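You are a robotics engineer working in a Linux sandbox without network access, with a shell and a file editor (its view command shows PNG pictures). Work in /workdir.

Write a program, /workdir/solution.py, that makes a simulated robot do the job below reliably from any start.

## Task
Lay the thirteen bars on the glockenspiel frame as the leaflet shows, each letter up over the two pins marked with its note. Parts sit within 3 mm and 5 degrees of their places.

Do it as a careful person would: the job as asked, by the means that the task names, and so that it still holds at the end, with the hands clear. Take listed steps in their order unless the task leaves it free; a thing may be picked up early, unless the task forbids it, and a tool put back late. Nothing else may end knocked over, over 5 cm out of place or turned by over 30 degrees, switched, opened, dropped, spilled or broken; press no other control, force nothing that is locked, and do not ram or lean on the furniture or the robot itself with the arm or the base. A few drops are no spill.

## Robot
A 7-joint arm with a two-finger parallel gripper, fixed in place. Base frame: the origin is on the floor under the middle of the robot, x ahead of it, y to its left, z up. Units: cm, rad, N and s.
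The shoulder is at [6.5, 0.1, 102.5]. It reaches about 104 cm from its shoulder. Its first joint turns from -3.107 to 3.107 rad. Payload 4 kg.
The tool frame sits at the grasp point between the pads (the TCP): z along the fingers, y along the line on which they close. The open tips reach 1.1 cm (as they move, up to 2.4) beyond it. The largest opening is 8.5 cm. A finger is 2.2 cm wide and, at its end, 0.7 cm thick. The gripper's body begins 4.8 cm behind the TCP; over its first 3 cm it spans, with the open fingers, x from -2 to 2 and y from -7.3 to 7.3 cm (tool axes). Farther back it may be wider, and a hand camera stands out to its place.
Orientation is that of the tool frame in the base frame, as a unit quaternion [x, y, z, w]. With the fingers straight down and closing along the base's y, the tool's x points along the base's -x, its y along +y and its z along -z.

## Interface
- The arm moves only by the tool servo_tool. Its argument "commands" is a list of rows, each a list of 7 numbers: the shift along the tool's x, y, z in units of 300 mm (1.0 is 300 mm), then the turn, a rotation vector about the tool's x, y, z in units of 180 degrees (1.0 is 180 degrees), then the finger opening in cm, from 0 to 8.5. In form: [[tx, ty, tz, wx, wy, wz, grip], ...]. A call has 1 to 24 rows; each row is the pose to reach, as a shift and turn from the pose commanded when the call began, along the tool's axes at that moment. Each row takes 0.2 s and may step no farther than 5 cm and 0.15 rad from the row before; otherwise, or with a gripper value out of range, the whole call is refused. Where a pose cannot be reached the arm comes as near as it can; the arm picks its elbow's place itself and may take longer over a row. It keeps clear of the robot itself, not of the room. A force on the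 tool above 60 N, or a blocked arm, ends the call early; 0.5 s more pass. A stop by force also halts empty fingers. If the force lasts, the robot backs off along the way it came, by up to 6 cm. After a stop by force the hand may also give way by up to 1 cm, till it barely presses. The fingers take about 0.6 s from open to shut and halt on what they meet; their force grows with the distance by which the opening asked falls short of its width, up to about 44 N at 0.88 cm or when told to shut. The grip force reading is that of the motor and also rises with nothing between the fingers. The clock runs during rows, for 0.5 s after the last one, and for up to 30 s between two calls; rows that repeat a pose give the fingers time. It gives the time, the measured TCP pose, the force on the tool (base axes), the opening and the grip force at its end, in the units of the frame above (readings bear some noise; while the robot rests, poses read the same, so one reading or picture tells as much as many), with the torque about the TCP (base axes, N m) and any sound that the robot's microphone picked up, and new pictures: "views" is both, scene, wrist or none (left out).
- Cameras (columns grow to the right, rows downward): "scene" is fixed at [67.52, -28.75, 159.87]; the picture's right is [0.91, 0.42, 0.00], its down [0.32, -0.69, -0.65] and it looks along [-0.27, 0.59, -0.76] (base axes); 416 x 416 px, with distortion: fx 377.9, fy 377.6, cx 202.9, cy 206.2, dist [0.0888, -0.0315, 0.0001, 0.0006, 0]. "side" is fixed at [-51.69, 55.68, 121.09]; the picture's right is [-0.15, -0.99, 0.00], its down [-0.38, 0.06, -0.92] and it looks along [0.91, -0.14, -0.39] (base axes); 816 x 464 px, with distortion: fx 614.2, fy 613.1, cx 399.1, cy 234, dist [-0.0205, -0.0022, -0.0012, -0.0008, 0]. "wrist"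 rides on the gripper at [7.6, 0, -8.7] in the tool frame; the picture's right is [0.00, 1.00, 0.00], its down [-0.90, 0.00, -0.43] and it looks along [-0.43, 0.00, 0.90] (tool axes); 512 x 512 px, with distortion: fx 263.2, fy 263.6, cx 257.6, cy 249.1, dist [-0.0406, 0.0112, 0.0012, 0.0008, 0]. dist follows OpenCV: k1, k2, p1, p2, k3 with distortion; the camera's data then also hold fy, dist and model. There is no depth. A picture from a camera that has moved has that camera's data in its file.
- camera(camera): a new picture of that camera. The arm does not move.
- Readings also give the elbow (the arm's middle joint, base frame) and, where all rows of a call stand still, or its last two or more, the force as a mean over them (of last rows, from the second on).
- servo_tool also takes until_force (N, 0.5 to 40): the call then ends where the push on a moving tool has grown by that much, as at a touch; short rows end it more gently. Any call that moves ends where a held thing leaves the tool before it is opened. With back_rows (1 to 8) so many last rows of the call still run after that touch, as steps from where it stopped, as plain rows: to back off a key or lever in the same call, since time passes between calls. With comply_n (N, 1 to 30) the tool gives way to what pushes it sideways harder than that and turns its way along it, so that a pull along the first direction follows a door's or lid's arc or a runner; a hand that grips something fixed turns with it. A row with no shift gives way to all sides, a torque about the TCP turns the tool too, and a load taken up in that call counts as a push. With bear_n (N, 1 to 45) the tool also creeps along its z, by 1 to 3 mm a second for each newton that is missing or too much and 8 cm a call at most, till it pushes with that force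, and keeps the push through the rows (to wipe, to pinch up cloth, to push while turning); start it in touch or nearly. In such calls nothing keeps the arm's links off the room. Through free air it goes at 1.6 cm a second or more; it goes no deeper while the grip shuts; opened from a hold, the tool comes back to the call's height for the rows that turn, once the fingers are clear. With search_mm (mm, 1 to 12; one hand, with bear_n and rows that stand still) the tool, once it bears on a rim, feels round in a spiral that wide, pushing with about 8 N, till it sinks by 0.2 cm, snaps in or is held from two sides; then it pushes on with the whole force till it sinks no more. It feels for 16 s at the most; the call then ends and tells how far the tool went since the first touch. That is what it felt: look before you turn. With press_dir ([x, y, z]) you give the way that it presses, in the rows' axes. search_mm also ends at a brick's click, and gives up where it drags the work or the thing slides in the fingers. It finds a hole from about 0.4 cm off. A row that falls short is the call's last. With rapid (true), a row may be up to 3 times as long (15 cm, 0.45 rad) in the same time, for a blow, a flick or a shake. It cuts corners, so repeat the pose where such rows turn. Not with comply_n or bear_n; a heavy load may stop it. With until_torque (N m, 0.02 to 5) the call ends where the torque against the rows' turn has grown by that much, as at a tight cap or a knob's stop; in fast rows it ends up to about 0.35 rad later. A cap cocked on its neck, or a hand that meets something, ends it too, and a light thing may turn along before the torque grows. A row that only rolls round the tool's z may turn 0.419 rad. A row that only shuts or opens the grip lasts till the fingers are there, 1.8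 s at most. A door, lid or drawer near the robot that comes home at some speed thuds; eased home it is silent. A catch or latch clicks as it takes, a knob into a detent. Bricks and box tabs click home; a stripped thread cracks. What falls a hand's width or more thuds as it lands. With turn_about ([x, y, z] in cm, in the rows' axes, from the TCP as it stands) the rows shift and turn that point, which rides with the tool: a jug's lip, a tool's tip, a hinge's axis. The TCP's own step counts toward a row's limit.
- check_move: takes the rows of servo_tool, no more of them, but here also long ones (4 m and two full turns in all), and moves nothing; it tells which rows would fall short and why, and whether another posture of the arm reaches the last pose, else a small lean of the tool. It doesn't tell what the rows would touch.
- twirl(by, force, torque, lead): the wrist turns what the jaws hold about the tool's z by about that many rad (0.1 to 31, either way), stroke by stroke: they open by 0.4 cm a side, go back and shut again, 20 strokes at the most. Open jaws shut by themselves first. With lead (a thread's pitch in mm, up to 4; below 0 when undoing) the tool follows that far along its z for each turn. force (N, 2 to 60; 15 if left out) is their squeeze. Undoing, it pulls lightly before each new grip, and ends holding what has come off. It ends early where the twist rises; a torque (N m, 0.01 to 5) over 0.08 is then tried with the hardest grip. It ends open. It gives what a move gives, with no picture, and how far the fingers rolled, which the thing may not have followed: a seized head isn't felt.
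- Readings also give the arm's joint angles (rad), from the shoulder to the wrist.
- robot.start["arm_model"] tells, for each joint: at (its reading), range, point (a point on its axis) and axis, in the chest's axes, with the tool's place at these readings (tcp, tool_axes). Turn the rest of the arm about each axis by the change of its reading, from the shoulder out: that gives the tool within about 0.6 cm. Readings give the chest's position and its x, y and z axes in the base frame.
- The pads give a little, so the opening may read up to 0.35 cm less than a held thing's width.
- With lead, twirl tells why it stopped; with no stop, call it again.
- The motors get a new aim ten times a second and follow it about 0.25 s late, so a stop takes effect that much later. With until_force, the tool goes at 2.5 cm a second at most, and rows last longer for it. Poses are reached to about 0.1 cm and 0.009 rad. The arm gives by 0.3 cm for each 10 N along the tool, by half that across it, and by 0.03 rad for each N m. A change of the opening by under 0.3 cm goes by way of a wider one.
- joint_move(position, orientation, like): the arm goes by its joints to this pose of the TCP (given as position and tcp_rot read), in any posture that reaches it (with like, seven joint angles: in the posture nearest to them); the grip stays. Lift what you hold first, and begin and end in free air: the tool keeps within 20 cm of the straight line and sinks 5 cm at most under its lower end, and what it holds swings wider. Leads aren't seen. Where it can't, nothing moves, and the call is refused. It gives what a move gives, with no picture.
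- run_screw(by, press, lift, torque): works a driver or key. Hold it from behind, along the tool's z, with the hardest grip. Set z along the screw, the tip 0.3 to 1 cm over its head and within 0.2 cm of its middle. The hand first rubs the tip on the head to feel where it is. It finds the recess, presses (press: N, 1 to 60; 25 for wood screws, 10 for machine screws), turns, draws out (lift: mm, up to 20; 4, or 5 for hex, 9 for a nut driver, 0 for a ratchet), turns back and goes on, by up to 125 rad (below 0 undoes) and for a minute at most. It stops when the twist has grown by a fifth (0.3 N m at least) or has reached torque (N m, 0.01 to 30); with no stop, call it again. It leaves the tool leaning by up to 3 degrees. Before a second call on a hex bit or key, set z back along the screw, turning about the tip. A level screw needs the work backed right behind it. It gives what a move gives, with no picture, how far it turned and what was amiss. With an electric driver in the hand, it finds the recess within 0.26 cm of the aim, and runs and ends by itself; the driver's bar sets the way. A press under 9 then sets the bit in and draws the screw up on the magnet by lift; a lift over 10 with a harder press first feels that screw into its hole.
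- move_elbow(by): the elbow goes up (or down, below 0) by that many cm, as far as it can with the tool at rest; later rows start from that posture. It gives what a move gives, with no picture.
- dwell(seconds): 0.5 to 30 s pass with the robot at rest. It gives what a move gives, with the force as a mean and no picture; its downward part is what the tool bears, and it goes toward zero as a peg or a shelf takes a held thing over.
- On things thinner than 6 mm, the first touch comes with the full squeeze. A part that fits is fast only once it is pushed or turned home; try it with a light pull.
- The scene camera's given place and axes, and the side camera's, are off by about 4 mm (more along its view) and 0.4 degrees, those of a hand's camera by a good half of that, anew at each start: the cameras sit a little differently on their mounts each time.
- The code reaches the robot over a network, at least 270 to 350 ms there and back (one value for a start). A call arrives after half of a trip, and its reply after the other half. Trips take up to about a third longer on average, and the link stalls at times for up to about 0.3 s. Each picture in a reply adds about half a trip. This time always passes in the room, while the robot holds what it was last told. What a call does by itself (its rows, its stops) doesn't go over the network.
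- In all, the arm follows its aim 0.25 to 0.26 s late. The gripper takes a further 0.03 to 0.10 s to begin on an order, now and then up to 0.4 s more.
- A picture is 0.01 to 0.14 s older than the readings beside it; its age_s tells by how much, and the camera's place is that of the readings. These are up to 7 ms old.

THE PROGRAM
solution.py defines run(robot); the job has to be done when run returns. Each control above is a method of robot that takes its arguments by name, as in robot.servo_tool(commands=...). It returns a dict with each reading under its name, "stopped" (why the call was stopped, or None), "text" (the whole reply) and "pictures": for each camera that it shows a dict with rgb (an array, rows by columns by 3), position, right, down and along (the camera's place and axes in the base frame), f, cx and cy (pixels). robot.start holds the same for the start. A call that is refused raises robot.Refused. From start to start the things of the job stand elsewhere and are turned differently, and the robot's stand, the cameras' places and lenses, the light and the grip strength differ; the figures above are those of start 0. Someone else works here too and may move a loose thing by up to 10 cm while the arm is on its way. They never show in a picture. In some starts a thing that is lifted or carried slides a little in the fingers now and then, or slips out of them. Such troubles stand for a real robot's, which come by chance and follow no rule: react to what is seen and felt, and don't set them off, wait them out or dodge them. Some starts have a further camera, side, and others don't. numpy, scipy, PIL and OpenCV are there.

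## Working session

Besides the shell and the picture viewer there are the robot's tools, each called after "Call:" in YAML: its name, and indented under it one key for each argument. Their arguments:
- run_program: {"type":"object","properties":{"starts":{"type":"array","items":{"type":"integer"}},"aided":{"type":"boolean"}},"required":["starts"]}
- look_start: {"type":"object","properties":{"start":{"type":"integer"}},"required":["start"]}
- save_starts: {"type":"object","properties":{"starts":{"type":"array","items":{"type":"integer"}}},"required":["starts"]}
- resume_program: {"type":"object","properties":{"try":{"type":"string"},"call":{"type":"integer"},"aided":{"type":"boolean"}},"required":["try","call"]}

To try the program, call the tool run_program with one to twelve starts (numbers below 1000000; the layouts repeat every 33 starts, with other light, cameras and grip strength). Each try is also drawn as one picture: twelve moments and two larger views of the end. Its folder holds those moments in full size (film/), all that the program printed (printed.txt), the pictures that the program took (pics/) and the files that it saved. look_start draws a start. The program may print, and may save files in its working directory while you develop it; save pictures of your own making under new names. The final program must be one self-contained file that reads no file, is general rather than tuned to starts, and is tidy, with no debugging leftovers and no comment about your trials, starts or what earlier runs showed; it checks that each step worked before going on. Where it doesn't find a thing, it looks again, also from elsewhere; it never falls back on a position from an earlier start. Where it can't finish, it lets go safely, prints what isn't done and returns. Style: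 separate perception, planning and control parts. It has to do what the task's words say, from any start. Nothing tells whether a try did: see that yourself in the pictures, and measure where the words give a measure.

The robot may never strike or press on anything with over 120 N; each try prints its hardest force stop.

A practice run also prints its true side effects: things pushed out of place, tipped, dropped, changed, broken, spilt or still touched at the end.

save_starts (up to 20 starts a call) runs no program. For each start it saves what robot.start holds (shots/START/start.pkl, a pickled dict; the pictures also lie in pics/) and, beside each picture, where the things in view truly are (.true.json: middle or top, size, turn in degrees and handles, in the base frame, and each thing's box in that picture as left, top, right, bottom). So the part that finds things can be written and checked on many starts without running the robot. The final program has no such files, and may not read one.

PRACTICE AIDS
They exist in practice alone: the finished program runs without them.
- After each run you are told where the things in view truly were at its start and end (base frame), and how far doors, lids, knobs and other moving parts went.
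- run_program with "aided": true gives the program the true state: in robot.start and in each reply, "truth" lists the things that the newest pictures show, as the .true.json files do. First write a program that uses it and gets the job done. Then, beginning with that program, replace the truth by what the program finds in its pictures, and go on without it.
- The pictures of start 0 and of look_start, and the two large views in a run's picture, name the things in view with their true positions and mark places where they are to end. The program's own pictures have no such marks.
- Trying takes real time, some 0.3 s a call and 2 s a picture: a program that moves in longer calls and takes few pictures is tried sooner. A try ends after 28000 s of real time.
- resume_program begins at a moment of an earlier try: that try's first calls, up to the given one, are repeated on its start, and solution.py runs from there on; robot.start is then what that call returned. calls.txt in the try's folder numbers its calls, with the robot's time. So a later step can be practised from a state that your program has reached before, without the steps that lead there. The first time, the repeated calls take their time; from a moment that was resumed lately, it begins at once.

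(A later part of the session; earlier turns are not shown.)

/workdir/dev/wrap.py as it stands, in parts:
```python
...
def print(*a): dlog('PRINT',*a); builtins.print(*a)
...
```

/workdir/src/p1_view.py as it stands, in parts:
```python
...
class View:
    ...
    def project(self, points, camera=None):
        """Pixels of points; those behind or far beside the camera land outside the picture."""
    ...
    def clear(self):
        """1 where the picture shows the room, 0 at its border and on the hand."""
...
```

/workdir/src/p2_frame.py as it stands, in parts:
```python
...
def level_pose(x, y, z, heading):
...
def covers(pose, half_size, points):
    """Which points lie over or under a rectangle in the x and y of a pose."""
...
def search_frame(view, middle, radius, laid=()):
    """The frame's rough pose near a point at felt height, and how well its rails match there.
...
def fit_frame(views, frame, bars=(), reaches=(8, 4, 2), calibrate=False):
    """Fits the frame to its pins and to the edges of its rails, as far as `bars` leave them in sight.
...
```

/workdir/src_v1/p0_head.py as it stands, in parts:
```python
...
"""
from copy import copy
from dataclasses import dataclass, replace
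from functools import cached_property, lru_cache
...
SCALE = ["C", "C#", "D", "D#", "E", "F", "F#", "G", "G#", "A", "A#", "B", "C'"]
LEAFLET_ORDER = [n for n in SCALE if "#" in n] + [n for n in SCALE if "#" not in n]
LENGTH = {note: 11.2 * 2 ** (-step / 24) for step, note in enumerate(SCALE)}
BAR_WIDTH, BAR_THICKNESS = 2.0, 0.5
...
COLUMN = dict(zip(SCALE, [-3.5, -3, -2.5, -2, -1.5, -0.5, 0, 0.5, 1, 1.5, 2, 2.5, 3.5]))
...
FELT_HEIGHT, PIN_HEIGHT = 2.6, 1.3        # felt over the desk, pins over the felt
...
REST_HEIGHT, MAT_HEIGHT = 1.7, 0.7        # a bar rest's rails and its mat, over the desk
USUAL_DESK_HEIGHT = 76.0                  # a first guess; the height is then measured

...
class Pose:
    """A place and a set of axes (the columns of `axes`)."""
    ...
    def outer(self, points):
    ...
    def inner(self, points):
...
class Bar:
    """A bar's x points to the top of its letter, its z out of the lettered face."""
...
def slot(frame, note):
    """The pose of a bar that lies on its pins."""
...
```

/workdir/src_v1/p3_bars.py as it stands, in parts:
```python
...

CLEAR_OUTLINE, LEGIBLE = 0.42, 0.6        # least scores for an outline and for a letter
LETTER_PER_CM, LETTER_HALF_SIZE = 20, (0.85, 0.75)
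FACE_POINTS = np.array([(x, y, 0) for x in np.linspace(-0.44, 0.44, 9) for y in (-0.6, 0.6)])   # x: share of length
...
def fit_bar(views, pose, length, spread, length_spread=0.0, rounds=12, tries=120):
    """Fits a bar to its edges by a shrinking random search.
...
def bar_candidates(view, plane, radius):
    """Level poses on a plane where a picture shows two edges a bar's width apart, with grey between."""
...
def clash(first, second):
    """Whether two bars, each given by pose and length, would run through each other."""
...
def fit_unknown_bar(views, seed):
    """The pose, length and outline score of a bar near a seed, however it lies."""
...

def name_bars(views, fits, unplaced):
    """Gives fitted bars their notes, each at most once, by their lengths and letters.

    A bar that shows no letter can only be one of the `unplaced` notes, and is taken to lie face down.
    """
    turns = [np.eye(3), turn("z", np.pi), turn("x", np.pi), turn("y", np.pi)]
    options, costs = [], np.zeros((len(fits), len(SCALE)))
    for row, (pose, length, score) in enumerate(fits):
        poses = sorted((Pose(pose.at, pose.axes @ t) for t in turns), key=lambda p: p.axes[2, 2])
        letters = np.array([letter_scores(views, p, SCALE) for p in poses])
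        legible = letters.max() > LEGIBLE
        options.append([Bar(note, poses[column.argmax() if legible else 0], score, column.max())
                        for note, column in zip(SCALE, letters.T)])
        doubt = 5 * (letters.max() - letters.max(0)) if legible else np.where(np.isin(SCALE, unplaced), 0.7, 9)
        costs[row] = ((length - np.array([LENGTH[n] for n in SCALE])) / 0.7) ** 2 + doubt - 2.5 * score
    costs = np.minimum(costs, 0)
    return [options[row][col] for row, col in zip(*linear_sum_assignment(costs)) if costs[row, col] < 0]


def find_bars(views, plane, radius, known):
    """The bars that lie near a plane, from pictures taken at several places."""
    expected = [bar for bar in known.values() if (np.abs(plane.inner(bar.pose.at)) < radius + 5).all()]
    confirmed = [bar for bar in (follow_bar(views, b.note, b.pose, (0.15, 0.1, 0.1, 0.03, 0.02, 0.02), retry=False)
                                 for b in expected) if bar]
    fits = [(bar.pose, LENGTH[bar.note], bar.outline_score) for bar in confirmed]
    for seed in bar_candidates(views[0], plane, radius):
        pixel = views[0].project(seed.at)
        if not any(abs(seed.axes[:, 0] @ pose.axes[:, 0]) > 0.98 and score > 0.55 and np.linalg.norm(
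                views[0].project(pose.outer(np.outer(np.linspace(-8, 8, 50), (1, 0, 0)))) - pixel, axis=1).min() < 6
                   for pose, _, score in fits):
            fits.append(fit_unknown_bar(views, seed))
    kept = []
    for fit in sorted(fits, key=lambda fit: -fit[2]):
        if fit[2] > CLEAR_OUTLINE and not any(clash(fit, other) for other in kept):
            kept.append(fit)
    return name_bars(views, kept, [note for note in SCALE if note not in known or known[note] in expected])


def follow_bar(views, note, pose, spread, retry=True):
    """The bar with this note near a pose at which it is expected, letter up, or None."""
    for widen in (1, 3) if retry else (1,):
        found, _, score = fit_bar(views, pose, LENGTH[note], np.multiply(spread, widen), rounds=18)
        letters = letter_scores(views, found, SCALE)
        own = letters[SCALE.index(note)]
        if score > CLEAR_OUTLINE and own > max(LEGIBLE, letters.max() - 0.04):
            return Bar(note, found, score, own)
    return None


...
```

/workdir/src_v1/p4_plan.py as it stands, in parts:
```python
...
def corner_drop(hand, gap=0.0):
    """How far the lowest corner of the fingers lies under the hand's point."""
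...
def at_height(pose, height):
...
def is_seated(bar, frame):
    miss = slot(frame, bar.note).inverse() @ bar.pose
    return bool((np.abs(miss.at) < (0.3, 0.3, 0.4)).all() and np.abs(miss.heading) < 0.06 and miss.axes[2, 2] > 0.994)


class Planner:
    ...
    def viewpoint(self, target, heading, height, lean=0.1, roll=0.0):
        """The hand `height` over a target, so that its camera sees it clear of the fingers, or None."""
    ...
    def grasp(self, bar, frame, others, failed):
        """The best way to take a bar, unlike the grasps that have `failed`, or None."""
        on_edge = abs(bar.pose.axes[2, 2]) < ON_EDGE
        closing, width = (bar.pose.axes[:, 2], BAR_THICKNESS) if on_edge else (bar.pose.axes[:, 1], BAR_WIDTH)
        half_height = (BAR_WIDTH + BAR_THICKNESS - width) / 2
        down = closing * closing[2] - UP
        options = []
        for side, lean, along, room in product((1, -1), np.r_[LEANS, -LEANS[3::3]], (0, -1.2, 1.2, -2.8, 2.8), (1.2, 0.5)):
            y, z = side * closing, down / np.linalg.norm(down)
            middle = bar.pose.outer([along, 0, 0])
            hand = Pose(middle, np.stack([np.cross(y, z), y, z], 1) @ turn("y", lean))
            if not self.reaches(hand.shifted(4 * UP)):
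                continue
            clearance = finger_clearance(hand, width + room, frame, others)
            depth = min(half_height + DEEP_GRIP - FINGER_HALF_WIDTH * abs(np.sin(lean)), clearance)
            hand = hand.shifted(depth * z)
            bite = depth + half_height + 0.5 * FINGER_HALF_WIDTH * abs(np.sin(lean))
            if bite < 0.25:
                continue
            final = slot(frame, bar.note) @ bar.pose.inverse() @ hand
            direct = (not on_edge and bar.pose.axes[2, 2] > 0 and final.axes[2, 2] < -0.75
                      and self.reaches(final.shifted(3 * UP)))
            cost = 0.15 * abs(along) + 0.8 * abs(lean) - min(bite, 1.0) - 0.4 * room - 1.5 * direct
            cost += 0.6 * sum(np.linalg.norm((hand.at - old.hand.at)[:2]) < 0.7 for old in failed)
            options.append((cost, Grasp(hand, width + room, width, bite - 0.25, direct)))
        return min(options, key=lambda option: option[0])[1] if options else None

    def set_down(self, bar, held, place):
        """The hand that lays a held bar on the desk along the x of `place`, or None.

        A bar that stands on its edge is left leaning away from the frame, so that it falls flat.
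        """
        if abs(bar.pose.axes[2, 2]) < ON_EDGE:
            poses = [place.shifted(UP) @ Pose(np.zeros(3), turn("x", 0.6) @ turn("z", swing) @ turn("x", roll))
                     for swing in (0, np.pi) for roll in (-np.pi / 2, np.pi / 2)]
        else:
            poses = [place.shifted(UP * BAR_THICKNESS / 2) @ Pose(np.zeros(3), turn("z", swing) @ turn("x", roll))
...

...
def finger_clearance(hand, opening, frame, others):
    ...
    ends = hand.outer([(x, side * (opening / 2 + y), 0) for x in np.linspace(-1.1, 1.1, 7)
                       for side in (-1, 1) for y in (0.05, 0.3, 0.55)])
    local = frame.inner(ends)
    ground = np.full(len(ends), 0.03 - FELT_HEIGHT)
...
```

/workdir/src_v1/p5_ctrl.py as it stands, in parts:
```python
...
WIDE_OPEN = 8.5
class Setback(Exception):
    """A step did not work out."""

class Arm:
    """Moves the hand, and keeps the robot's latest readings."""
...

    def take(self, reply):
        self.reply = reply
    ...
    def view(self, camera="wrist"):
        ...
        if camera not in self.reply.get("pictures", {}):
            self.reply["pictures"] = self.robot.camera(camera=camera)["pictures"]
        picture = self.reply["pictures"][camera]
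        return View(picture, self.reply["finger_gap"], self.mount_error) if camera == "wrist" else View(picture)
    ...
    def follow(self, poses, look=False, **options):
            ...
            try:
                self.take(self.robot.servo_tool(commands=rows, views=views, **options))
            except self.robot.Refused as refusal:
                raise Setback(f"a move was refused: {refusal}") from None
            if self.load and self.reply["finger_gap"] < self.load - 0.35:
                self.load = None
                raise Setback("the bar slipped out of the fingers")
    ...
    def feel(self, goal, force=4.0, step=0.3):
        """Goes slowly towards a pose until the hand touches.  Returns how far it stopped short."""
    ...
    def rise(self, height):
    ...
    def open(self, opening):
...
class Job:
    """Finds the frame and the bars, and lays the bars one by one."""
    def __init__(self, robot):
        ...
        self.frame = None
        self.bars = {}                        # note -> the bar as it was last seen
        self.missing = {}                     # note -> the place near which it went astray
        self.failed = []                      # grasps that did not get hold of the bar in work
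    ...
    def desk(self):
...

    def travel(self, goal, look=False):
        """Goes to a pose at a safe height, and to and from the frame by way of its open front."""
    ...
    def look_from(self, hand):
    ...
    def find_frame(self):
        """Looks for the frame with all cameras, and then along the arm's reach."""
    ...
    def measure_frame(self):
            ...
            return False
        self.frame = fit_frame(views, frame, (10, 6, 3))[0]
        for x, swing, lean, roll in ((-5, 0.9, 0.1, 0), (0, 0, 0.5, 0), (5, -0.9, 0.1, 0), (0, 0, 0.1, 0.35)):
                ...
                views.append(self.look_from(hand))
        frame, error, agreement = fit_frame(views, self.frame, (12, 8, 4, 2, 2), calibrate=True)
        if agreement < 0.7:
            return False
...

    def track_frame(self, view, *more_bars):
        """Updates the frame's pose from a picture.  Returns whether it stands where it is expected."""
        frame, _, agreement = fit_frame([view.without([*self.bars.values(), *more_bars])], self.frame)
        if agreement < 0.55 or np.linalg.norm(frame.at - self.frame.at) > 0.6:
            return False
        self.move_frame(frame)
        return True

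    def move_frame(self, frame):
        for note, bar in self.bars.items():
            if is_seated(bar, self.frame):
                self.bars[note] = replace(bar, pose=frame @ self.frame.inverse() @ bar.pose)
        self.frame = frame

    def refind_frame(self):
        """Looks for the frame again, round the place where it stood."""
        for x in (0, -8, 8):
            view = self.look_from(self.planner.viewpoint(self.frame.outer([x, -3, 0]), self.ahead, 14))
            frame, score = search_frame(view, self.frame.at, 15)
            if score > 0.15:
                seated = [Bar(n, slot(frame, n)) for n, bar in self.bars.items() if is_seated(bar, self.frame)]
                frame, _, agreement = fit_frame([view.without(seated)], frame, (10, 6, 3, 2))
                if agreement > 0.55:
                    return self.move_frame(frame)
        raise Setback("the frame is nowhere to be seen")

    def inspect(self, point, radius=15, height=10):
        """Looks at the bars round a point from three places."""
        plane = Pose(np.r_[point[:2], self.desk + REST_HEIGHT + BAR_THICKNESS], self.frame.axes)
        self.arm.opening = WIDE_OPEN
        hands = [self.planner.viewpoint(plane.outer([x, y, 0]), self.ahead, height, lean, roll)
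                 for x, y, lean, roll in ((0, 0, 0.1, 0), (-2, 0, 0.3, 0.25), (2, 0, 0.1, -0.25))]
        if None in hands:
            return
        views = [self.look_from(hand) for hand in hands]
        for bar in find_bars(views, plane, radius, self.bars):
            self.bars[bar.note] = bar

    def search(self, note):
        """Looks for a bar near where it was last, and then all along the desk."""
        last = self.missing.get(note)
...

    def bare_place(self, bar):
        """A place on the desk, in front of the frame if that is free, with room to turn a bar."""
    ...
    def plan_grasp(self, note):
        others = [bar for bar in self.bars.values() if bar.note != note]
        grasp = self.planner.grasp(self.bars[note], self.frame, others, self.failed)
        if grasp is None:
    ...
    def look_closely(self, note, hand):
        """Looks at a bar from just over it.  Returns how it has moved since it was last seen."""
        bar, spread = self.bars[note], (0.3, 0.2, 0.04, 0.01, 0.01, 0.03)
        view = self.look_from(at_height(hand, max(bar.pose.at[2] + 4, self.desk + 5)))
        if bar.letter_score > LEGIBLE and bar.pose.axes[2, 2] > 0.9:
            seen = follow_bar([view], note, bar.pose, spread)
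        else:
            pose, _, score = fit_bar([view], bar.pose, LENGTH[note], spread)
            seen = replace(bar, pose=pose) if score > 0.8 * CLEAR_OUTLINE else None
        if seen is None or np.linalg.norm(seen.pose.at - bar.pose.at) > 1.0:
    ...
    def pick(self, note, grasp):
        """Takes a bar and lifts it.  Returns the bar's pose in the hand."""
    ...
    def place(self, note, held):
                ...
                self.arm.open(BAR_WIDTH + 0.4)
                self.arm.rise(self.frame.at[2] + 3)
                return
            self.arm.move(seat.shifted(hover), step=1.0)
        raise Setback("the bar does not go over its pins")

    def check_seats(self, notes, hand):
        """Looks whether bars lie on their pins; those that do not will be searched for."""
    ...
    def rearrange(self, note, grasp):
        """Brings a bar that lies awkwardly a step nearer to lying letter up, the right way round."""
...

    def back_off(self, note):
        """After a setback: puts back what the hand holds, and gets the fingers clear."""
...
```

```bash
cd /workdir; python - <<'E'
p='src/p0_head.py'; s=open(p).read()
s=s.replace("from copy import copy\n","")
s=s.replace('''USUAL_DESK_HEIGHT =''','''SUPPORT_HEIGHTS = np.array([0, MAT_HEIGHT, REST_HEIGHT, FELT_HEIGHT])
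USUAL_DESK_HEIGHT =''')
open(p,'w').write(s)

p='src/p3_bars.py'; s=open(p).read()
s=s.replace('''CLEAR_OUTLINE, LEGIBLE = 0.42, 0.6        # least scores for an outline and for a letter''',
'''LEGIBLE = 0.6                             # least score for a letter
FAINT_OUTLINE, CLEAR_OUTLINE = 0.3, 0.42  # least scores for an outline with a letter, and without''')
s=s.replace('''def name_bars(views, fits, unplaced):''','''def settle(views, fit, desk):
    """The same fit laid level on the nearest support, if the pictures allow that."""
    pose, length, score = fit
    heights = desk + SUPPORT_HEIGHTS + BAR_THICKNESS / 2
    height = heights[np.abs(heights - pose.at[2]).argmin()]
    if abs(pose.axes[2, 2]) < 0.93 or abs(height - pose.at[2]) > 0.6:
        return fit
    level = fit_bar(views, level_pose(*pose.at[:2], height, pose.heading), length, LEVEL_SPREAD, 0.3, rounds=9)
    return level if level[2] > score - 0.03 else fit


def name_bars(views, fits, unplaced):''')
s=s.replace('''LETTER_PER_CM, LETTER_HALF_SIZE =''','''LEVEL_SPREAD = (0.3, 0.2, 0, 0, 0, 0.03)  # of a bar that may have slid but not risen or tipped
LETTER_PER_CM, LETTER_HALF_SIZE =''',1)
s=s.replace('''        doubt = 5 * (letters.max() - letters.max(0)) if legible else np.where(np.isin(SCALE, unplaced), 0.7, 9)
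''','''        if legible:
            doubt = 5 * (letters.max() - letters.max(0))
        else:
            doubt = np.where(np.isin(SCALE, unplaced) & (score > CLEAR_OUTLINE), 0.7, 9)
''')
a=s.index('def find_bars('); b=s.index('def follow_bar(')
s=s[:a]+'''def explains(view, fit, seed):
    """Whether a well fitted bar accounts for a candidate in a picture."""
    pose, _, score = fit
    axis = view.project(pose.outer(np.outer(np.linspace(-8, 8, 50), (1, 0, 0))))
    return (score > 0.55 and abs(seed.axes[:, 0] @ pose.axes[:, 0]) > 0.98
            and np.linalg.norm(axis - view.project(seed.at), axis=1).min() < 6)


def find_bars(views, plane, desk, expected, unplaced):
    """The bars that lie near a plane's origin, from pictures taken at several places."""
    confirmed = (follow_bar(views, bar.note, bar.pose, LEVEL_SPREAD, retry=False) for bar in expected)
    fits = [(bar.pose, LENGTH[bar.note], bar.outline_score) for bar in confirmed if bar]
    for seed in bar_candidates(views[0], plane, SURVEY_RADIUS):
        if not any(explains(views[0], fit, seed) for fit in fits):
            fits.append(settle(views, fit_unknown_bar(views, seed), desk))
    kept = []
    for fit in sorted(fits, key=lambda fit: -fit[2]):
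        if fit[2] > FAINT_OUTLINE and not any(clash(fit, other) for other in kept):
            kept.append(fit)
    return name_bars(views, kept, unplaced)


'''+s[b:]
s=s.replace("if score > CLEAR_OUTLINE and own >","if score > FAINT_OUTLINE and own >")
s=s.replace('''LEVEL_SPREAD = (''','''SURVEY_RADIUS = 15
LEVEL_SPREAD = (''',1)
open(p,'w').write(s)

p='src/p4_plan.py'; s=open(p).read()
s=s.replace("(np.abs(miss.at) < (0.3, 0.3, 0.4)).all() and np.abs(miss.heading) < 0.06","(np.abs(miss.at) < (0.5, 0.5, 0.4)).all() and abs(miss.heading) < 0.09")
s=s.replace("(0, -1.2, 1.2, -2.8, 2.8), (1.2, 0.5))","(0, -1.2, 1.2, -2.8, 2.8), (1.2, 0.6, 0.25))")
s=s.replace("for y in (0.05, 0.3, 0.55)])","for y in (0.05, 0.4, 0.72)])")
open(p,'w').write(s)

p='src/p5_ctrl.py'; s=open(p).read()
s=s.replace('''            self.reply["pictures"] = self.robot.camera(camera=camera)["pictures"]
''','''            self.reply["pictures"] = self.call(self.robot.camera, camera=camera)["pictures"]
''')
s=s.replace('''    def take(self, reply):''','''    def call(self, control, **arguments):
        try:
            return control(**arguments)
        except self.robot.Refused as refusal:
            raise Setback(f"the robot refused: {refusal}") from None

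    def take(self, reply):''')
s=s.replace('''            try:
                self.take(self.robot.servo_tool(commands=rows, views=views, **options))
            except self.robot.Refused as refusal:
                raise Setback(f"a move was refused: {refusal}") from None
''','''            self.take(self.call(self.robot.servo_tool, commands=rows, views=views, **options))
''')
s=s.replace('''        self.bars = {}                        # note -> the bar as it was last seen
''','''        self.laid = set()                     # notes of the bars that lie on their pins
        self.loose = {}                       # note -> any other bar, as it was last seen
''')
s=s.replace('''    def travel(self, goal, look=False):''','''    def laid_bars(self, frame=None):
        return [Bar(note, slot(frame or self.frame, note)) for note in SCALE if note in self.laid]

    def known_bars(self):
        return self.laid_bars() + list(self.loose.values())

    def unknown_notes(self):
        return [note for note in SCALE if note not in self.laid and note not in self.loose]

    def unfinished(self):
        return [note for note in LEAFLET_ORDER if note not in self.laid]

    def record(self, bar):
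        self.lose_sight_of(bar.note, bar.pose.at)
        if is_seated(bar, self.frame):
            self.laid.add(bar.note)
        else:
            self.loose[bar.note] = bar

    def lose_sight_of(self, note, place):
        self.laid.discard(note)
        self.loose.pop(note, None)
        self.last_place[note] = place

    def travel(self, goal, look=False):''')
s=s.replace("self.missing = {}                     # note -> the place near which it went astray","self.last_place = {}                  # note -> where to begin the search for it")
s=s.replace("fit_frame(views, frame, (10, 6, 3))[0]","fit_frame(views, frame, reaches=(10, 6, 3))[0]")
s=s.replace("fit_frame(views, self.frame, (12, 8, 4, 2, 2), calibrate=True)","fit_frame(views, self.frame, reaches=(12, 8, 4, 2, 2), calibrate=True)")
s=s.replace("if agreement < 0.7:","if agreement < 0.6:")
a=s.index('    def track_frame('); b=s.index('    def bare_place(')
s=s[:a]+'''    def track_frame(self, view, *more_bars):
        """Updates the frame's pose from a picture.  Returns whether it stands where it is expected."""
        frame, _, agreement = fit_frame([view], self.frame, [*self.known_bars(), *more_bars])
        if agreement < 0.5 or np.linalg.norm(frame.at - self.frame.at) > 0.4:
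            return False
        self.frame = frame
        return True

    def refind_frame(self):
        """Looks for the frame again, round the place where it stood."""
        for x in (0, -8, 8):
            view = self.look_from(self.planner.viewpoint(self.frame.outer([x, -3, 0]), self.ahead, 14))
            frame, score = search_frame(view, self.frame.at, 15, self.laid)
            if score > 0.25:
                frame, _, agreement = fit_frame([view], frame, self.laid_bars(frame), (10, 6, 3, 2))
                if agreement > 0.45:
                    self.frame = frame
                    return
        raise Setback("the frame is nowhere to be seen")

    def inspect(self, point):
        """Looks at the bars round a point from three places."""
        plane = Pose(np.r_[point[:2], self.desk + REST_HEIGHT + BAR_THICKNESS], self.frame.axes)
        hands = [self.planner.viewpoint(plane.outer([x, y, 0]), self.ahead, 10, lean, roll)
                 for x, y, lean, roll in ((0, 0, 0.1, 0), (-2, 0, 0.3, 0.25), (2, 0, 0.1, -0.25))]
        if None in hands:
            return
        self.arm.opening = WIDE_OPEN
        views = [self.look_from(hand) for hand in hands]
        expected = [bar for bar in self.known_bars() if covers(plane, SURVEY_RADIUS + 5, bar.pose.at)]
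        unplaced = self.unknown_notes() + [bar.note for bar in expected if bar.note in self.loose]
        for bar in find_bars(views, plane, self.desk, expected, unplaced):
            self.record(bar)

    def search(self, note):
        """Looks for a bar near where it was last, and then all along the desk."""
        places = [self.frame.outer([x, y, 0]) for x in (0, -22, 22, -42, 42) for y in (-13, 0)]
        if note in self.last_place:
            x, y, _ = self.frame.inner(self.last_place[note])
            last = self.frame.outer([x, min(y, 5), 0])
            places = [last] + sorted(places, key=lambda place: np.linalg.norm(place - last))
        for place in places:
            self.inspect(place)
            if note not in self.unknown_notes():
                return True
        return False

'''+s[b:]
s=s.replace('''        others = [bar for bar in self.bars.values() if bar.note != note]
        grasp = self.planner.grasp(self.bars[note], self.frame, others, self.failed)''','''        others = [bar for bar in self.known_bars() if bar.note != note]
        grasp = self.planner.grasp(self.loose[note], self.frame, others, self.failed)''')
s=s.replace("bar, spread = self.bars[note], (0.3, 0.2, 0.04, 0.01, 0.01, 0.03)","bar = self.loose[note]")
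s=s.replace("seen = follow_bar([view], note, bar.pose, spread)","seen = follow_bar([view], note, bar.pose, LEVEL_SPREAD)")
s=s.replace("fit_bar([view], bar.pose, LENGTH[note], spread)\n            seen = replace(bar, pose=pose) if score > 0.8 * CLEAR_OUTLINE else None","fit_bar([view], bar.pose, LENGTH[note], LEVEL_SPREAD)\n            seen = replace(bar, pose=pose) if score > FAINT_OUTLINE else None")
a=s.index('    def check_seats('); b=s.index('    def set_down(')
s=s[:a]+'''    def check_seats(self, notes, viewpoint):
        """Looks whether laid bars lie on their pins; those that do not will be searched for."""
        view = self.look_from(viewpoint())
        if not self.track_frame(view):
            self.refind_frame()
            view = self.look_from(viewpoint())
        for note in notes:
            bar = follow_bar([view], note, slot(self.frame, note), (0.15, 0.1, 0.2, 0.02, 0.04, 0.02))
            if bar is None or not is_seated(bar, self.frame):
                self.lose_sight_of(note, slot(self.frame, note).at)

'''+s[b:]
s=s.replace('''                self.arm.rise(self.frame.at[2] + 3)
                return''','''                self.arm.rise(self.frame.at[2] + 3)
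                self.laid.add(note)
                return''')
a=s.index('    def back_off(')
s=s[:a]+'''    def let_go(self):
        """Puts back what the hand holds, or else puts it down where it is, and gets the fingers clear."""
        if self.arm.load and self.taken_at:
            with reporting("putting the bar back"):
                self.set_down(self.taken_at)
        if self.arm.load:
            self.arm.feel(at_height(self.arm.hand, self.desk + corner_drop(self.arm.hand, BAR_WIDTH)))
        if self.arm.hand.at[2] < self.carry_height - 2 or self.arm.load:
            self.arm.open(min(self.arm.reply["finger_gap"] + 0.4, WIDE_OPEN))
        self.arm.rise(self.carry_height)

    # ---- the whole job ----

    def advance(self, note):
        """Lays a loose bar on its pins, or else prepares it for that."""
        grasp = self.plan_grasp(note)
        if not grasp.direct:
            return self.rearrange(note, grasp)
        self.place(note, self.pick(note, grasp))
        self.check_seats([note], lambda: self.planner.viewpoint(slot(self.frame, note).at, self.ahead, 4.5))

    def lay(self, note):
        self.failed = []
        for _ in range(10):
            try:
                if note in self.unknown_notes() and not self.search(note):
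                    return print(f"{note}: the bar is nowhere to be seen")
                if note in self.laid:
                    return
                self.advance(note)
            except Setback as setback:
                print(f"{note}: {setback}")
                with reporting("letting go"):
                    self.let_go()
                self.lose_sight_of(note, self.loose[note].pose.at if note in self.loose else self.arm.hand.at)

    def review(self):
        """Looks over the laid bars once more, each half of the frame from above."""
        self.arm.opening = WIDE_OPEN
        for side in (-1, 1):
            self.check_seats([note for note in SCALE if note in self.laid and np.copysign(1, COLUMN[note]) == side],
                             lambda: self.planner.viewpoint(self.frame.outer([5 * side, -1, 0]), self.ahead, 11))

    def work(self):
        for rest in self.find_frame():
            if self.unknown_notes() and self.frame.inner(rest)[1] < 5:
                with reporting("looking at a bar rest"):
                    self.inspect(rest)
        for _ in range(3):
            for note in self.unfinished():
                self.lay(note)
            with reporting("looking over the frame"):
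                self.review()
            if not self.unfinished():
                break
        self.let_go()
        self.arm.rise(self.desk + 15)


def run(robot):
    job = Job(robot)
    with reporting("stopped"):
        job.work()
    if job.unfinished():
        print("Not done: these bars are not on their pins:", ", ".join(job.unfinished()))
    else:
        print("All thirteen bars lie on their pins.")
'''
s=s.replace("self.bars","self.loose")
s=s.replace('''class Arm:''','''@contextmanager
def reporting(step):
    """Tells of a setback within a step, and carries on after the step."""
    try:
        yield
    except Setback as setback:
        print(f"{step}: {setback}")


class Arm:''')
open(p,'w').write(s)
p='src/p0_head.py'; s=open(p).read()
s=s.replace("from dataclasses","from contextlib import contextmanager\nfrom dataclasses",1)
open(p,'w').write(s)
E
grep -n "self.loose" src/p5_ctrl.py | head -40; dev/build.sh wrap
```

```text
117:        self.loose = {}                       # note -> any other bar, as it was last seen
138:        return self.laid_bars() + list(self.loose.values())
141:        return [note for note in SCALE if note not in self.laid and note not in self.loose]
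151:            self.loose[bar.note] = bar
155:        self.loose.pop(note, None)
245:        unplaced = self.unknown_notes() + [bar.note for bar in expected if bar.note in self.loose]
276:        grasp = self.planner.grasp(self.loose[note], self.frame, others, self.failed)
283:        bar = self.loose[note]
292:        self.loose[note] = seen
307:        held = self.arm.hand.inverse() @ self.loose.pop(note).pose
361:        heading, half = self.planner.flip_heading(self.loose[note]), LENGTH[note] / 2
365:        self.look_closely(note, Pose(self.loose[note].pose.at, hand_axes(heading)))
366:        middle = np.r_[self.loose[note].pose.at[:2], self.desk]
383:        bar, place = self.loose[note], self.bare_place(self.loose[note])
425:                self.lose_sight_of(note, self.loose[note].pose.at if note in self.loose else self.arm.hand.at)
1279 solution.py
```

Call:
run_program:
  starts: [12,13,14,15,16,17]
  aided: true

```text
start 12: the program ran to its end; ended at 527 s after 220 calls; force stops 0; side effects: none; picture: runs/013_start12/film.png
truly, at the start (base frame, cm): natural note bar middle [11.1, 60.2, 77.9], turned -41.0 degrees; sharp note bar middle [17.6, 55.4, 77.9], turned -40.0 degrees; natural note bar middle [65.8, -2.6, 77.9], turned -57.0 degrees; sharp note bar middle [55.2, 12.9, 77.9], turned -55.0 degrees; natural note bar middle [5.1, 65.5, 77.9], turned -41.0 degrees; natural note bar middle [58.3, 9.3, 77.9], turned -58.0 degrees; sharp note bar middle [23.6, 50.0, 77.9], turned -38.0 degrees; natural note bar middle [14.4, 57.9, 77.9], turned -37.0 degrees; sharp note bar middle [63.3, 1.3, 77.9], turned -60.0 degrees; natural note bar middle [52.7, 16.9, 77.9], turned -58.0 degrees; sharp note bar middle [8.2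, 63.0, 77.9], turned -38.0 degrees; natural note bar middle [60.8, 5.3, 77.9], turned -55.0 degrees; natural note bar middle [20.5, 52.6, 77.9], turned -41.0 degrees; bar rest middle [59.3, 7.1, 76.8], turned -58.0 degrees; drive pedal footswitch middle [64.3, 26.8, 80.6], slid to -0.0 (shut 0.0, open 0.2); echo pedal footswitch middle [72.8, 18.3, 80.6], slid to -0.0 (shut 0.0, open 0.2)
truly, at the end (base frame, cm): natural note bar middle [34.3, 42.5, 78.8], turned -45.0 degrees; sharp note bar middle [43.4, 49.5, 78.8], turned -45.0 degrees; natural note bar middle [36.5, 40.6, 78.8], turned -45.0 degrees; sharp note bar middle [45.2, 47.0, 78.8], turned -45.0 degrees; natural note bar middle [38.8, 38.8, 78.8], turned -45.0 degrees; natural note bar middle [40.9, 36.9, 78.8], turned -45.0 degrees; sharp note bar middle [48.9, 42.8, 78.8], turned -45.0 degrees; natural note bar middle [43.1, 35.0, 78.8], turned -45.0 degrees; sharp note bar middle [50.8, 40.5, 78.8], turned -45.0 degrees; natural note bar middle [45.2, 33.0, 78.8], turned -45.0 degrees; sharp note bar middle [52.7, 38.3, 78.8], turned -46.0 degrees; natural note bar middle [47.6, 31.3, 78.8], turned -45.0 degrees; natural note bar middle [49.7, 29.3, 78.8], turned -45.0 degrees; glockenspiel frame middle [45.5, 39.3, 77.9], turned -45.0 degrees; drive pedal footswitch middle [64.3, 26.8, 80.6], slid to -0.0 (shut 0.0, open 0.2); drive gain knob middle [68.2, 33.1, 80.3], turned to 135.0 degrees (shut 0.0, open 270.0)
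truly, parts that move: drive pedal footswitch slides from 0 (shut) to 2 (open) mm: -0 at the start, -0 to -0 on the way, -0 at the end; echo pedal footswitch slides from 0 (shut) to 2 (open) mm: -0 at the start, -0 to -0 on the way, -0 at the end; drive gain knob turns from 0 (shut) to 270 (open) degrees: 135 at the start, 135 to 135 on the way, 135 at the end; metronome switch turns from -12 (shut) to 12 (open) degrees: -12 at the start, -12 to -12 on the way, -12 at the end; tempo dial turns from 0 (shut) to 270 (open) degrees: 67.5 at the start, 67.5 to 67.5 on the way, 67.5 at the end
G#: the bar does not go over its pins
All thirteen bars lie on their pins.

start 13: the program ran to its end; ended at 569 s after 228 calls; force stops 0; side effects: none; picture: runs/013_start13/film.png
truly, at the start (base frame, cm): natural note bar middle [10.0, 65.5, 77.9], turned -39.0 degrees; sharp note bar middle [16.6, 60.9, 77.9], turned -38.0 degrees; natural note bar middle [65.7, 8.3, 77.9], turned -46.0 degrees; sharp note bar middle [52.3, 21.5, 77.9], turned -44.0 degrees; natural note bar middle [3.7, 70.6, 77.9], turned -39.0 degrees; natural note bar middle [56.0, 18.5, 77.9], turned -47.0 degrees; sharp note bar middle [22.9, 55.8, 77.9], turned -36.0 degrees; natural note bar middle [13.4, 63.3, 77.9], turned -35.0 degrees; sharp note bar middle [62.5, 11.7, 77.9], turned -49.0 degrees; natural note bar middle [49.0, 24.9, 77.9], turned -47.0 degrees; sharp note bar middle [6.9, 68.1, 77.9], turned -36.0 degrees; natural note bar middle [59.2, 15.1, 77.9], turned -44.0 degrees; natural note bar middle [19.7, 58.2, 77.9], turned -39.0 degrees; glockenspiel frame middle [42.4, 49.5, 77.9], turned -45.0 degrees; drive pedal footswitch middle [60.7,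 37.4, 80.6], slid to -0.0 (shut 0.0, open 0.2); bar rest middle [57.4, 16.6, 76.8], turned -46.0 degrees
truly, at the end (base frame, cm): natural note bar middle [30.8, 53.0, 78.8], turned -45.0 degrees; sharp note bar middle [40.0, 60.0, 78.8], turned -45.0 degrees; natural note bar middle [33.0, 51.1, 78.8], turned -45.0 degrees; sharp note bar middle [41.9, 57.6, 78.8], turned -45.0 degrees; natural note bar middle [35.3, 49.2, 78.8], turned -45.0 degrees; natural note bar middle [37.5, 47.3, 78.8], turned -45.0 degrees; sharp note bar middle [45.5, 53.2, 78.8], turned -45.0 degrees; natural note bar middle [39.7, 45.5, 78.8], turned -45.0 degrees; sharp note bar middle [47.4, 51.1, 78.8], turned -45.0 degrees; natural note bar middle [41.9, 43.6, 78.8], turned -45.0 degrees; sharp note bar middle [49.3, 48.7, 78.8], turned -46.0 degrees; natural note bar middle [44.1, 41.7, 78.8], turned -45.0 degrees; natural note bar middle [46.3, 39.7, 78.8], turned -46.0 degrees; glockenspiel frame middle [42.1, 49.8, 77.9], turned -45.0 degrees; drive pedal footswitch middle [60.7, 37.4, 80.6], slid to -0.0 (shut 0.0, open 0.2); drive gain knob middle [64.6, 43.7, 80.3], turned to 135.0 degrees (shut 0.0, open 270.0)
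truly, parts that move: drive pedal footswitch slides from 0 (shut) to 2 (open) mm: -0 at the start, -0 to -0 on the way, -0 at the end; drive gain knob turns from 0 (shut) to 270 (open) degrees: 135 at the start, 135 to 135 on the way, 135 at the end; metronome switch turns from -12 (shut) to 12 (open) degrees: -12 at the start, -12 to -12 on the way, -12 at the end; tempo dial turns from 0 (shut) to 270 (open) degrees: 67.5 at the start, 67.5 to 67.5 on the way, 67.5 at the end; echo mix knob turns from 0 (shut) to 270 (open) degrees: 135 at the start, 135 to 135 on the way, 135 at the end
A#: the bar does not go over its pins
A#: the bar does not go over its pins
All thirteen bars lie on their pins.

start 14: the program ran to its end; ended at 418 s after 162 calls; force stops 0; side effects: none; picture: runs/013_start14/film.png
truly, at the start (base frame, cm): natural note bar middle [8.6, 64.8, 77.9], turned -50.0 degrees; sharp note bar middle [14.3, 59.0, 77.9], turned -49.0 degrees; natural note bar middle [69.5, 8.3, 77.9], turned -31.0 degrees; sharp note bar middle [53.2, 17.6, 77.9], turned -29.0 degrees; natural note bar middle [3.5, 71.0, 77.9], turned -50.0 degrees; natural note bar middle [57.5, 15.7, 77.9], turned -32.0 degrees; sharp note bar middle [19.5, 52.9, 77.9], turned -47.0 degrees; natural note bar middle [11.6, 62.0, 77.9], turned -46.0 degrees; sharp note bar middle [65.5, 10.8, 77.9], turned -34.0 degrees; natural note bar middle [49.1, 20.1, 77.9], turned -32.0 degrees; sharp note bar middle [6.2, 68.0, 77.9], turned -47.0 degrees; natural note bar middle [61.5, 13.2, 77.9], turned -29.0 degrees; natural note bar middle [16.8, 55.9, 77.9], turned -50.0 degrees; bar rest middle [59.3, 14.2, 76.8], turned -31.0 degrees; drive pedal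 footswitch middle [60.7, 37.4, 80.6], slid to -0.0 (shut 0.0, open 0.2); echo pedal footswitch middle [69.2, 28.9, 80.6], slid to -0.0 (shut 0.0, open 0.2)
truly, at the end (base frame, cm): natural note bar middle [30.9, 52.9, 78.8], turned -45.0 degrees; sharp note bar middle [40.1, 59.9, 78.8], turned -45.0 degrees; natural note bar middle [33.3, 51.1, 78.8], turned -45.0 degrees; sharp note bar middle [42.0, 57.5, 78.8], turned -45.0 degrees; natural note bar middle [35.5, 49.3, 78.8], turned -45.0 degrees; natural note bar middle [37.5, 47.3, 78.8], turned -45.0 degrees; sharp note bar middle [45.7, 53.3, 78.8], turned -45.0 degrees; natural note bar middle [39.8, 45.4, 78.8], turned -45.0 degrees; sharp note bar middle [47.6, 51.0, 78.8], turned -45.0 degrees; natural note bar middle [42.0, 43.5, 78.8], turned -45.0 degrees; sharp note bar middle [49.3, 48.7, 78.8], turned -45.0 degrees; natural note bar middle [44.3, 41.7, 78.8], turned -45.0 degrees; natural note bar middle [46.4, 39.6, 78.8], turned -45.0 degrees; glockenspiel frame middle [42.2, 49.7, 77.9], turned -45.0 degrees; drive pedal footswitch middle [60.7, 37.4, 80.6], slid to -0.0 (shut 0.0, open 0.2); drive gain knob middle [64.6, 43.7, 80.3], turned to 135.0 degrees (shut 0.0, open 270.0)
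truly, parts that move: drive pedal footswitch slides from 0 (shut) to 2 (open) mm: -0 at the start, -0 to -0 on the way, -0 at the end; echo pedal footswitch slides from 0 (shut) to 2 (open) mm: -0 at the start, -0 to -0 on the way, -0 at the end; drive gain knob turns from 0 (shut) to 270 (open) degrees: 135 at the start, 135 to 135 on the way, 135 at the end; metronome switch turns from -12 (shut) to 12 (open) degrees: -12 at the start, -12 to -12 on the way, -12 at the end; tempo dial turns from 0 (shut) to 270 (open) degrees: 67.5 at the start, 67.5 to 67.5 on the way, 67.5 at the end; echo mix knob turns from 0 (shut) to 270 (open) degrees: 135 at the start, 135 to 135 on the way, 135 at the end
All thirteen bars lie on their pins.

start 15: the program ran to its end; ended at 420 s after 167 calls; force stops 0; side effects: none; picture: runs/013_start15/film.png
truly, at the start (base frame, cm): natural note bar middle [25.2, 67.4, 77.9], turned -45.0 degrees; sharp note bar middle [31.3, 62.2, 77.9], turned -43.0 degrees; natural note bar middle [75.9, 8.1, 77.9], turned -52.0 degrees; sharp note bar middle [64.1, 22.8, 77.9], turned -51.0 degrees; natural note bar middle [19.4, 73.1, 77.9], turned -45.0 degrees; natural note bar middle [67.4, 19.4, 77.9], turned -54.0 degrees; sharp note bar middle [37.0, 56.5, 77.9], turned -42.0 degrees; natural note bar middle [28.3, 64.9, 77.9], turned -40.0 degrees; sharp note bar middle [73.0, 11.9, 77.9], turned -55.0 degrees; natural note bar middle [61.2, 26.5, 77.9], turned -54.0 degrees; sharp note bar middle [22.4, 70.4, 77.9], turned -42.0 degrees; natural note bar middle [70.2, 15.6, 77.9], turned -51.0 degrees; natural note bar middle [34.1, 59.3, 77.9], turned -45.0 degrees; glockenspiel frame middle [56.6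, 49.5, 77.9], turned -45.0 degrees; bar rest middle [28.3, 64.9, 76.8], turned -43.0 degrees; crumpled paper ball middle [50.1, 40.3, 61.6]
truly, at the end (base frame, cm): natural note bar middle [45.1, 52.9, 78.8], turned -46.0 degrees; sharp note bar middle [54.2, 60.0, 78.8], turned -45.0 degrees; natural note bar middle [47.3, 51.1, 78.8], turned -45.0 degrees; sharp note bar middle [56.1, 57.6, 78.8], turned -45.0 degrees; natural note bar middle [49.6, 49.3, 78.8], turned -45.0 degrees; natural note bar middle [51.7, 47.4, 78.8], turned -45.0 degrees; sharp note bar middle [59.8, 53.2, 78.8], turned -46.0 degrees; natural note bar middle [53.8, 45.4, 78.8], turned -45.0 degrees; sharp note bar middle [61.6, 51.0, 78.8], turned -45.0 degrees; natural note bar middle [56.1, 43.6, 78.8], turned -45.0 degrees; sharp note bar middle [63.6, 48.7, 78.8], turned -45.0 degrees; natural note bar middle [58.2, 41.6, 78.8], turned -45.0 degrees; natural note bar middle [60.5, 39.6, 78.8], turned -46.0 degrees; glockenspiel frame middle [56.3, 49.8, 77.9], turned -45.0 degrees; drive pedal footswitch middle [74.9, 37.4, 80.6], slid to -0.0 (shut 0.0, open 0.2); drive gain knob middle [78.8, 43.7, 80.3], turned to 135.0 degrees (shut 0.0, open 270.0)
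truly, parts that move: drive pedal footswitch slides from 0 (shut) to 2 (open) mm: -0 at the start, -0 to -0 on the way, -0 at the end; drive gain knob turns from 0 (shut) to 270 (open) degrees: 135 at the start, 135 to 135 on the way, 135 at the end; echo pedal footswitch slides from 0 (shut) to 2 (open) mm: -0 at the start, -0 to -0 on the way, -0 at the end; metronome switch turns from -12 (shut) to 12 (open) degrees: -12 at the start, -12 to -12 on the way, -12 at the end; tempo dial turns from 0 (shut) to 270 (open) degrees: 67.5 at the start, 67.5 to 67.5 on the way, 67.5 at the end
All thirteen bars lie on their pins.

start 16: the program ran to its end; ended at 505 s after 217 calls; force stops 0; side effects: none; picture: runs/013_start16/film.png
truly, at the start (base frame, cm): natural note bar middle [10.7, 67.8, 77.9], turned -37.0 degrees; sharp note bar middle [17.5, 63.5, 77.9], turned -36.0 degrees; natural note bar middle [71.8, 5.4, 77.9], turned -52.0 degrees; sharp note bar middle [60.0, 20.0, 77.9], turned -51.0 degrees; natural note bar middle [4.3, 72.7, 77.9], turned -37.0 degrees; natural note bar middle [63.3, 16.6, 77.9], turned -54.0 degrees; sharp note bar middle [23.9, 58.6, 77.9], turned -34.0 degrees; natural note bar middle [14.2, 65.8, 77.9], turned -33.0 degrees; sharp note bar middle [69.0, 9.1, 77.9], turned -55.0 degrees; natural note bar middle [57.1, 23.7, 77.9], turned -54.0 degrees; sharp note bar middle [7.6, 70.4, 77.9], turned -34.0 degrees; natural note bar middle [66.1, 12.9, 77.9], turned -51.0 degrees; natural note bar middle [20.6, 60.9, 77.9], turned -37.0 degrees; drive pedal footswitch middle [67.8, 37.4, 80.6], slid to -0.0 (shut 0.0, open 0.2); glockenspiel frame middle [49.5, 49.5, 77.9], turned -45.0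 degrees; bar rest middle [64.5, 14.6, 76.8], turned -53.0 degrees
truly, at the end (base frame, cm): natural note bar middle [38.1, 52.9, 78.8], turned -45.0 degrees; sharp note bar middle [47.1, 59.8, 78.8], turned -45.0 degrees; natural note bar middle [40.4, 50.9, 78.8], turned -45.0 degrees; sharp note bar middle [49.1, 57.6, 78.8], turned -46.0 degrees; natural note bar middle [42.6, 49.2, 78.8], turned -45.0 degrees; natural note bar middle [44.7, 47.3, 78.8], turned -45.0 degrees; sharp note bar middle [52.7, 53.2, 78.8], turned -45.0 degrees; natural note bar middle [47.0, 45.4, 78.8], turned -45.0 degrees; sharp note bar middle [54.6, 51.0, 78.8], turned -45.0 degrees; natural note bar middle [49.2, 43.6, 78.8], turned -45.0 degrees; sharp note bar middle [56.6, 48.7, 78.8], turned -45.0 degrees; natural note bar middle [51.3, 41.6, 78.8], turned -45.0 degrees; natural note bar middle [53.6, 39.6, 78.8], turned -46.0 degrees; glockenspiel frame middle [49.3, 49.7, 77.9], turned -45.0 degrees; drive pedal footswitch middle [67.8, 37.4, 80.6], slid to -0.0 (shut 0.0, open 0.2); drive gain knob middle [71.7, 43.7, 80.3], turned to 135.0 degrees (shut 0.0, open 270.0)
truly, parts that move: drive pedal footswitch slides from 0 (shut) to 2 (open) mm: -0 at the start, -0 to -0 on the way, -0 at the end; drive gain knob turns from 0 (shut) to 270 (open) degrees: 135 at the start, 135 to 135 on the way, 135 at the end; echo pedal footswitch slides from 0 (shut) to 2 (open) mm: -0 at the start, -0 to -0 on the way, -0 at the end; metronome switch turns from -12 (shut) to 12 (open) degrees: -12 at the start, -12 to -12 on the way, -12 at the end; tempo dial turns from 0 (shut) to 270 (open) degrees: 67.5 at the start, 67.5 to 67.5 on the way, 67.5 at the end
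G#: the bar does not go over its pins
All thirteen bars lie on their pins.

start 17: the program ran to its end; ended at 408 s after 163 calls; force stops 0; side effects: none; picture: runs/013_start17/film.png
truly, at the start (base frame, cm): natural note bar middle [10.4, 58.9, 77.9], turned -57.0 degrees; sharp note bar middle [15.3, 52.4, 77.9], turned -55.0 degrees; natural note bar middle [70.7, 2.2, 77.9], turned -36.0 degrees; sharp note bar middle [55.3, 13.0, 77.9], turned -35.0 degrees; natural note bar middle [6.0, 65.6, 77.9], turned -57.0 degrees; natural note bar middle [59.4, 10.6, 77.9], turned -38.0 degrees; sharp note bar middle [19.7, 45.7, 77.9], turned -54.0 degrees; natural note bar middle [13.0, 55.7, 77.9], turned -52.0 degrees; sharp note bar middle [67.0, 5.0, 77.9], turned -39.0 degrees; natural note bar middle [51.5, 15.8, 77.9], turned -38.0 degrees; sharp note bar middle [8.3, 62.3, 77.9], turned -54.0 degrees; natural note bar middle [63.2, 7.8, 77.9], turned -35.0 degrees; natural note bar middle [17.4, 49.0, 77.9], turned -57.0 degrees; drive pedal footswitch middle [60.7, 30.3, 80.6], slid to -0.0 (shut 0.0, open 0.2); drive gain knob middle [64.6, 36.6, 80.3], turned to 135.0 degrees (shut 0.0, open 270.0); drive pedal middle [63.3, 32.9, 77.8], turned -45.0 degrees
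truly, at the end (base frame, cm): natural note bar middle [30.8, 46.0, 78.8], turned -45.0 degrees; sharp note bar middle [40.0, 53.0, 78.8], turned -45.0 degrees; natural note bar middle [33.1, 44.2, 78.8], turned -45.0 degrees; sharp note bar middle [41.8, 50.6, 78.8], turned -45.0 degrees; natural note bar middle [35.2, 42.3, 78.8], turned -45.0 degrees; natural note bar middle [37.5, 40.4, 78.8], turned -45.0 degrees; sharp note bar middle [45.6, 46.3, 78.8], turned -45.0 degrees; natural note bar middle [39.6, 38.5, 78.8], turned -45.0 degrees; sharp note bar middle [47.4, 44.1, 78.8], turned -45.0 degrees; natural note bar middle [41.9, 36.6, 78.8], turned -45.0 degrees; sharp note bar middle [49.3, 41.8, 78.8], turned -45.0 degrees; natural note bar middle [44.1, 34.8, 78.8], turned -45.0 degrees; natural note bar middle [46.3, 32.7, 78.8], turned -45.0 degrees; glockenspiel frame middle [42.0, 42.8, 77.9], turned -45.0 degrees; drive pedal footswitch middle [60.7, 30.3, 80.6], slid to -0.0 (shut 0.0, open 0.2); drive gain knob middle [64.6, 36.6, 80.3], turned to 135.0 degrees (shut 0.0, open 270.0)
truly, parts that move: drive pedal footswitch slides from 0 (shut) to 2 (open) mm: -0 at the start, -0 to -0 on the way, -0 at the end; drive gain knob turns from 0 (shut) to 270 (open) degrees: 135 at the start, 135 to 135 on the way, 135 at the end; echo pedal footswitch slides from 0 (shut) to 2 (open) mm: -0 at the start, -0 to -0 on the way, -0 at the end; metronome switch turns from -12 (shut) to 12 (open) degrees: -12 at the start, -12 to -12 on the way, -12 at the end; tempo dial turns from 0 (shut) to 270 (open) degrees: 67.5 at the start, 67.5 to 67.5 on the way, 67.5 at the end
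All thirteen bars lie on their pins.
```

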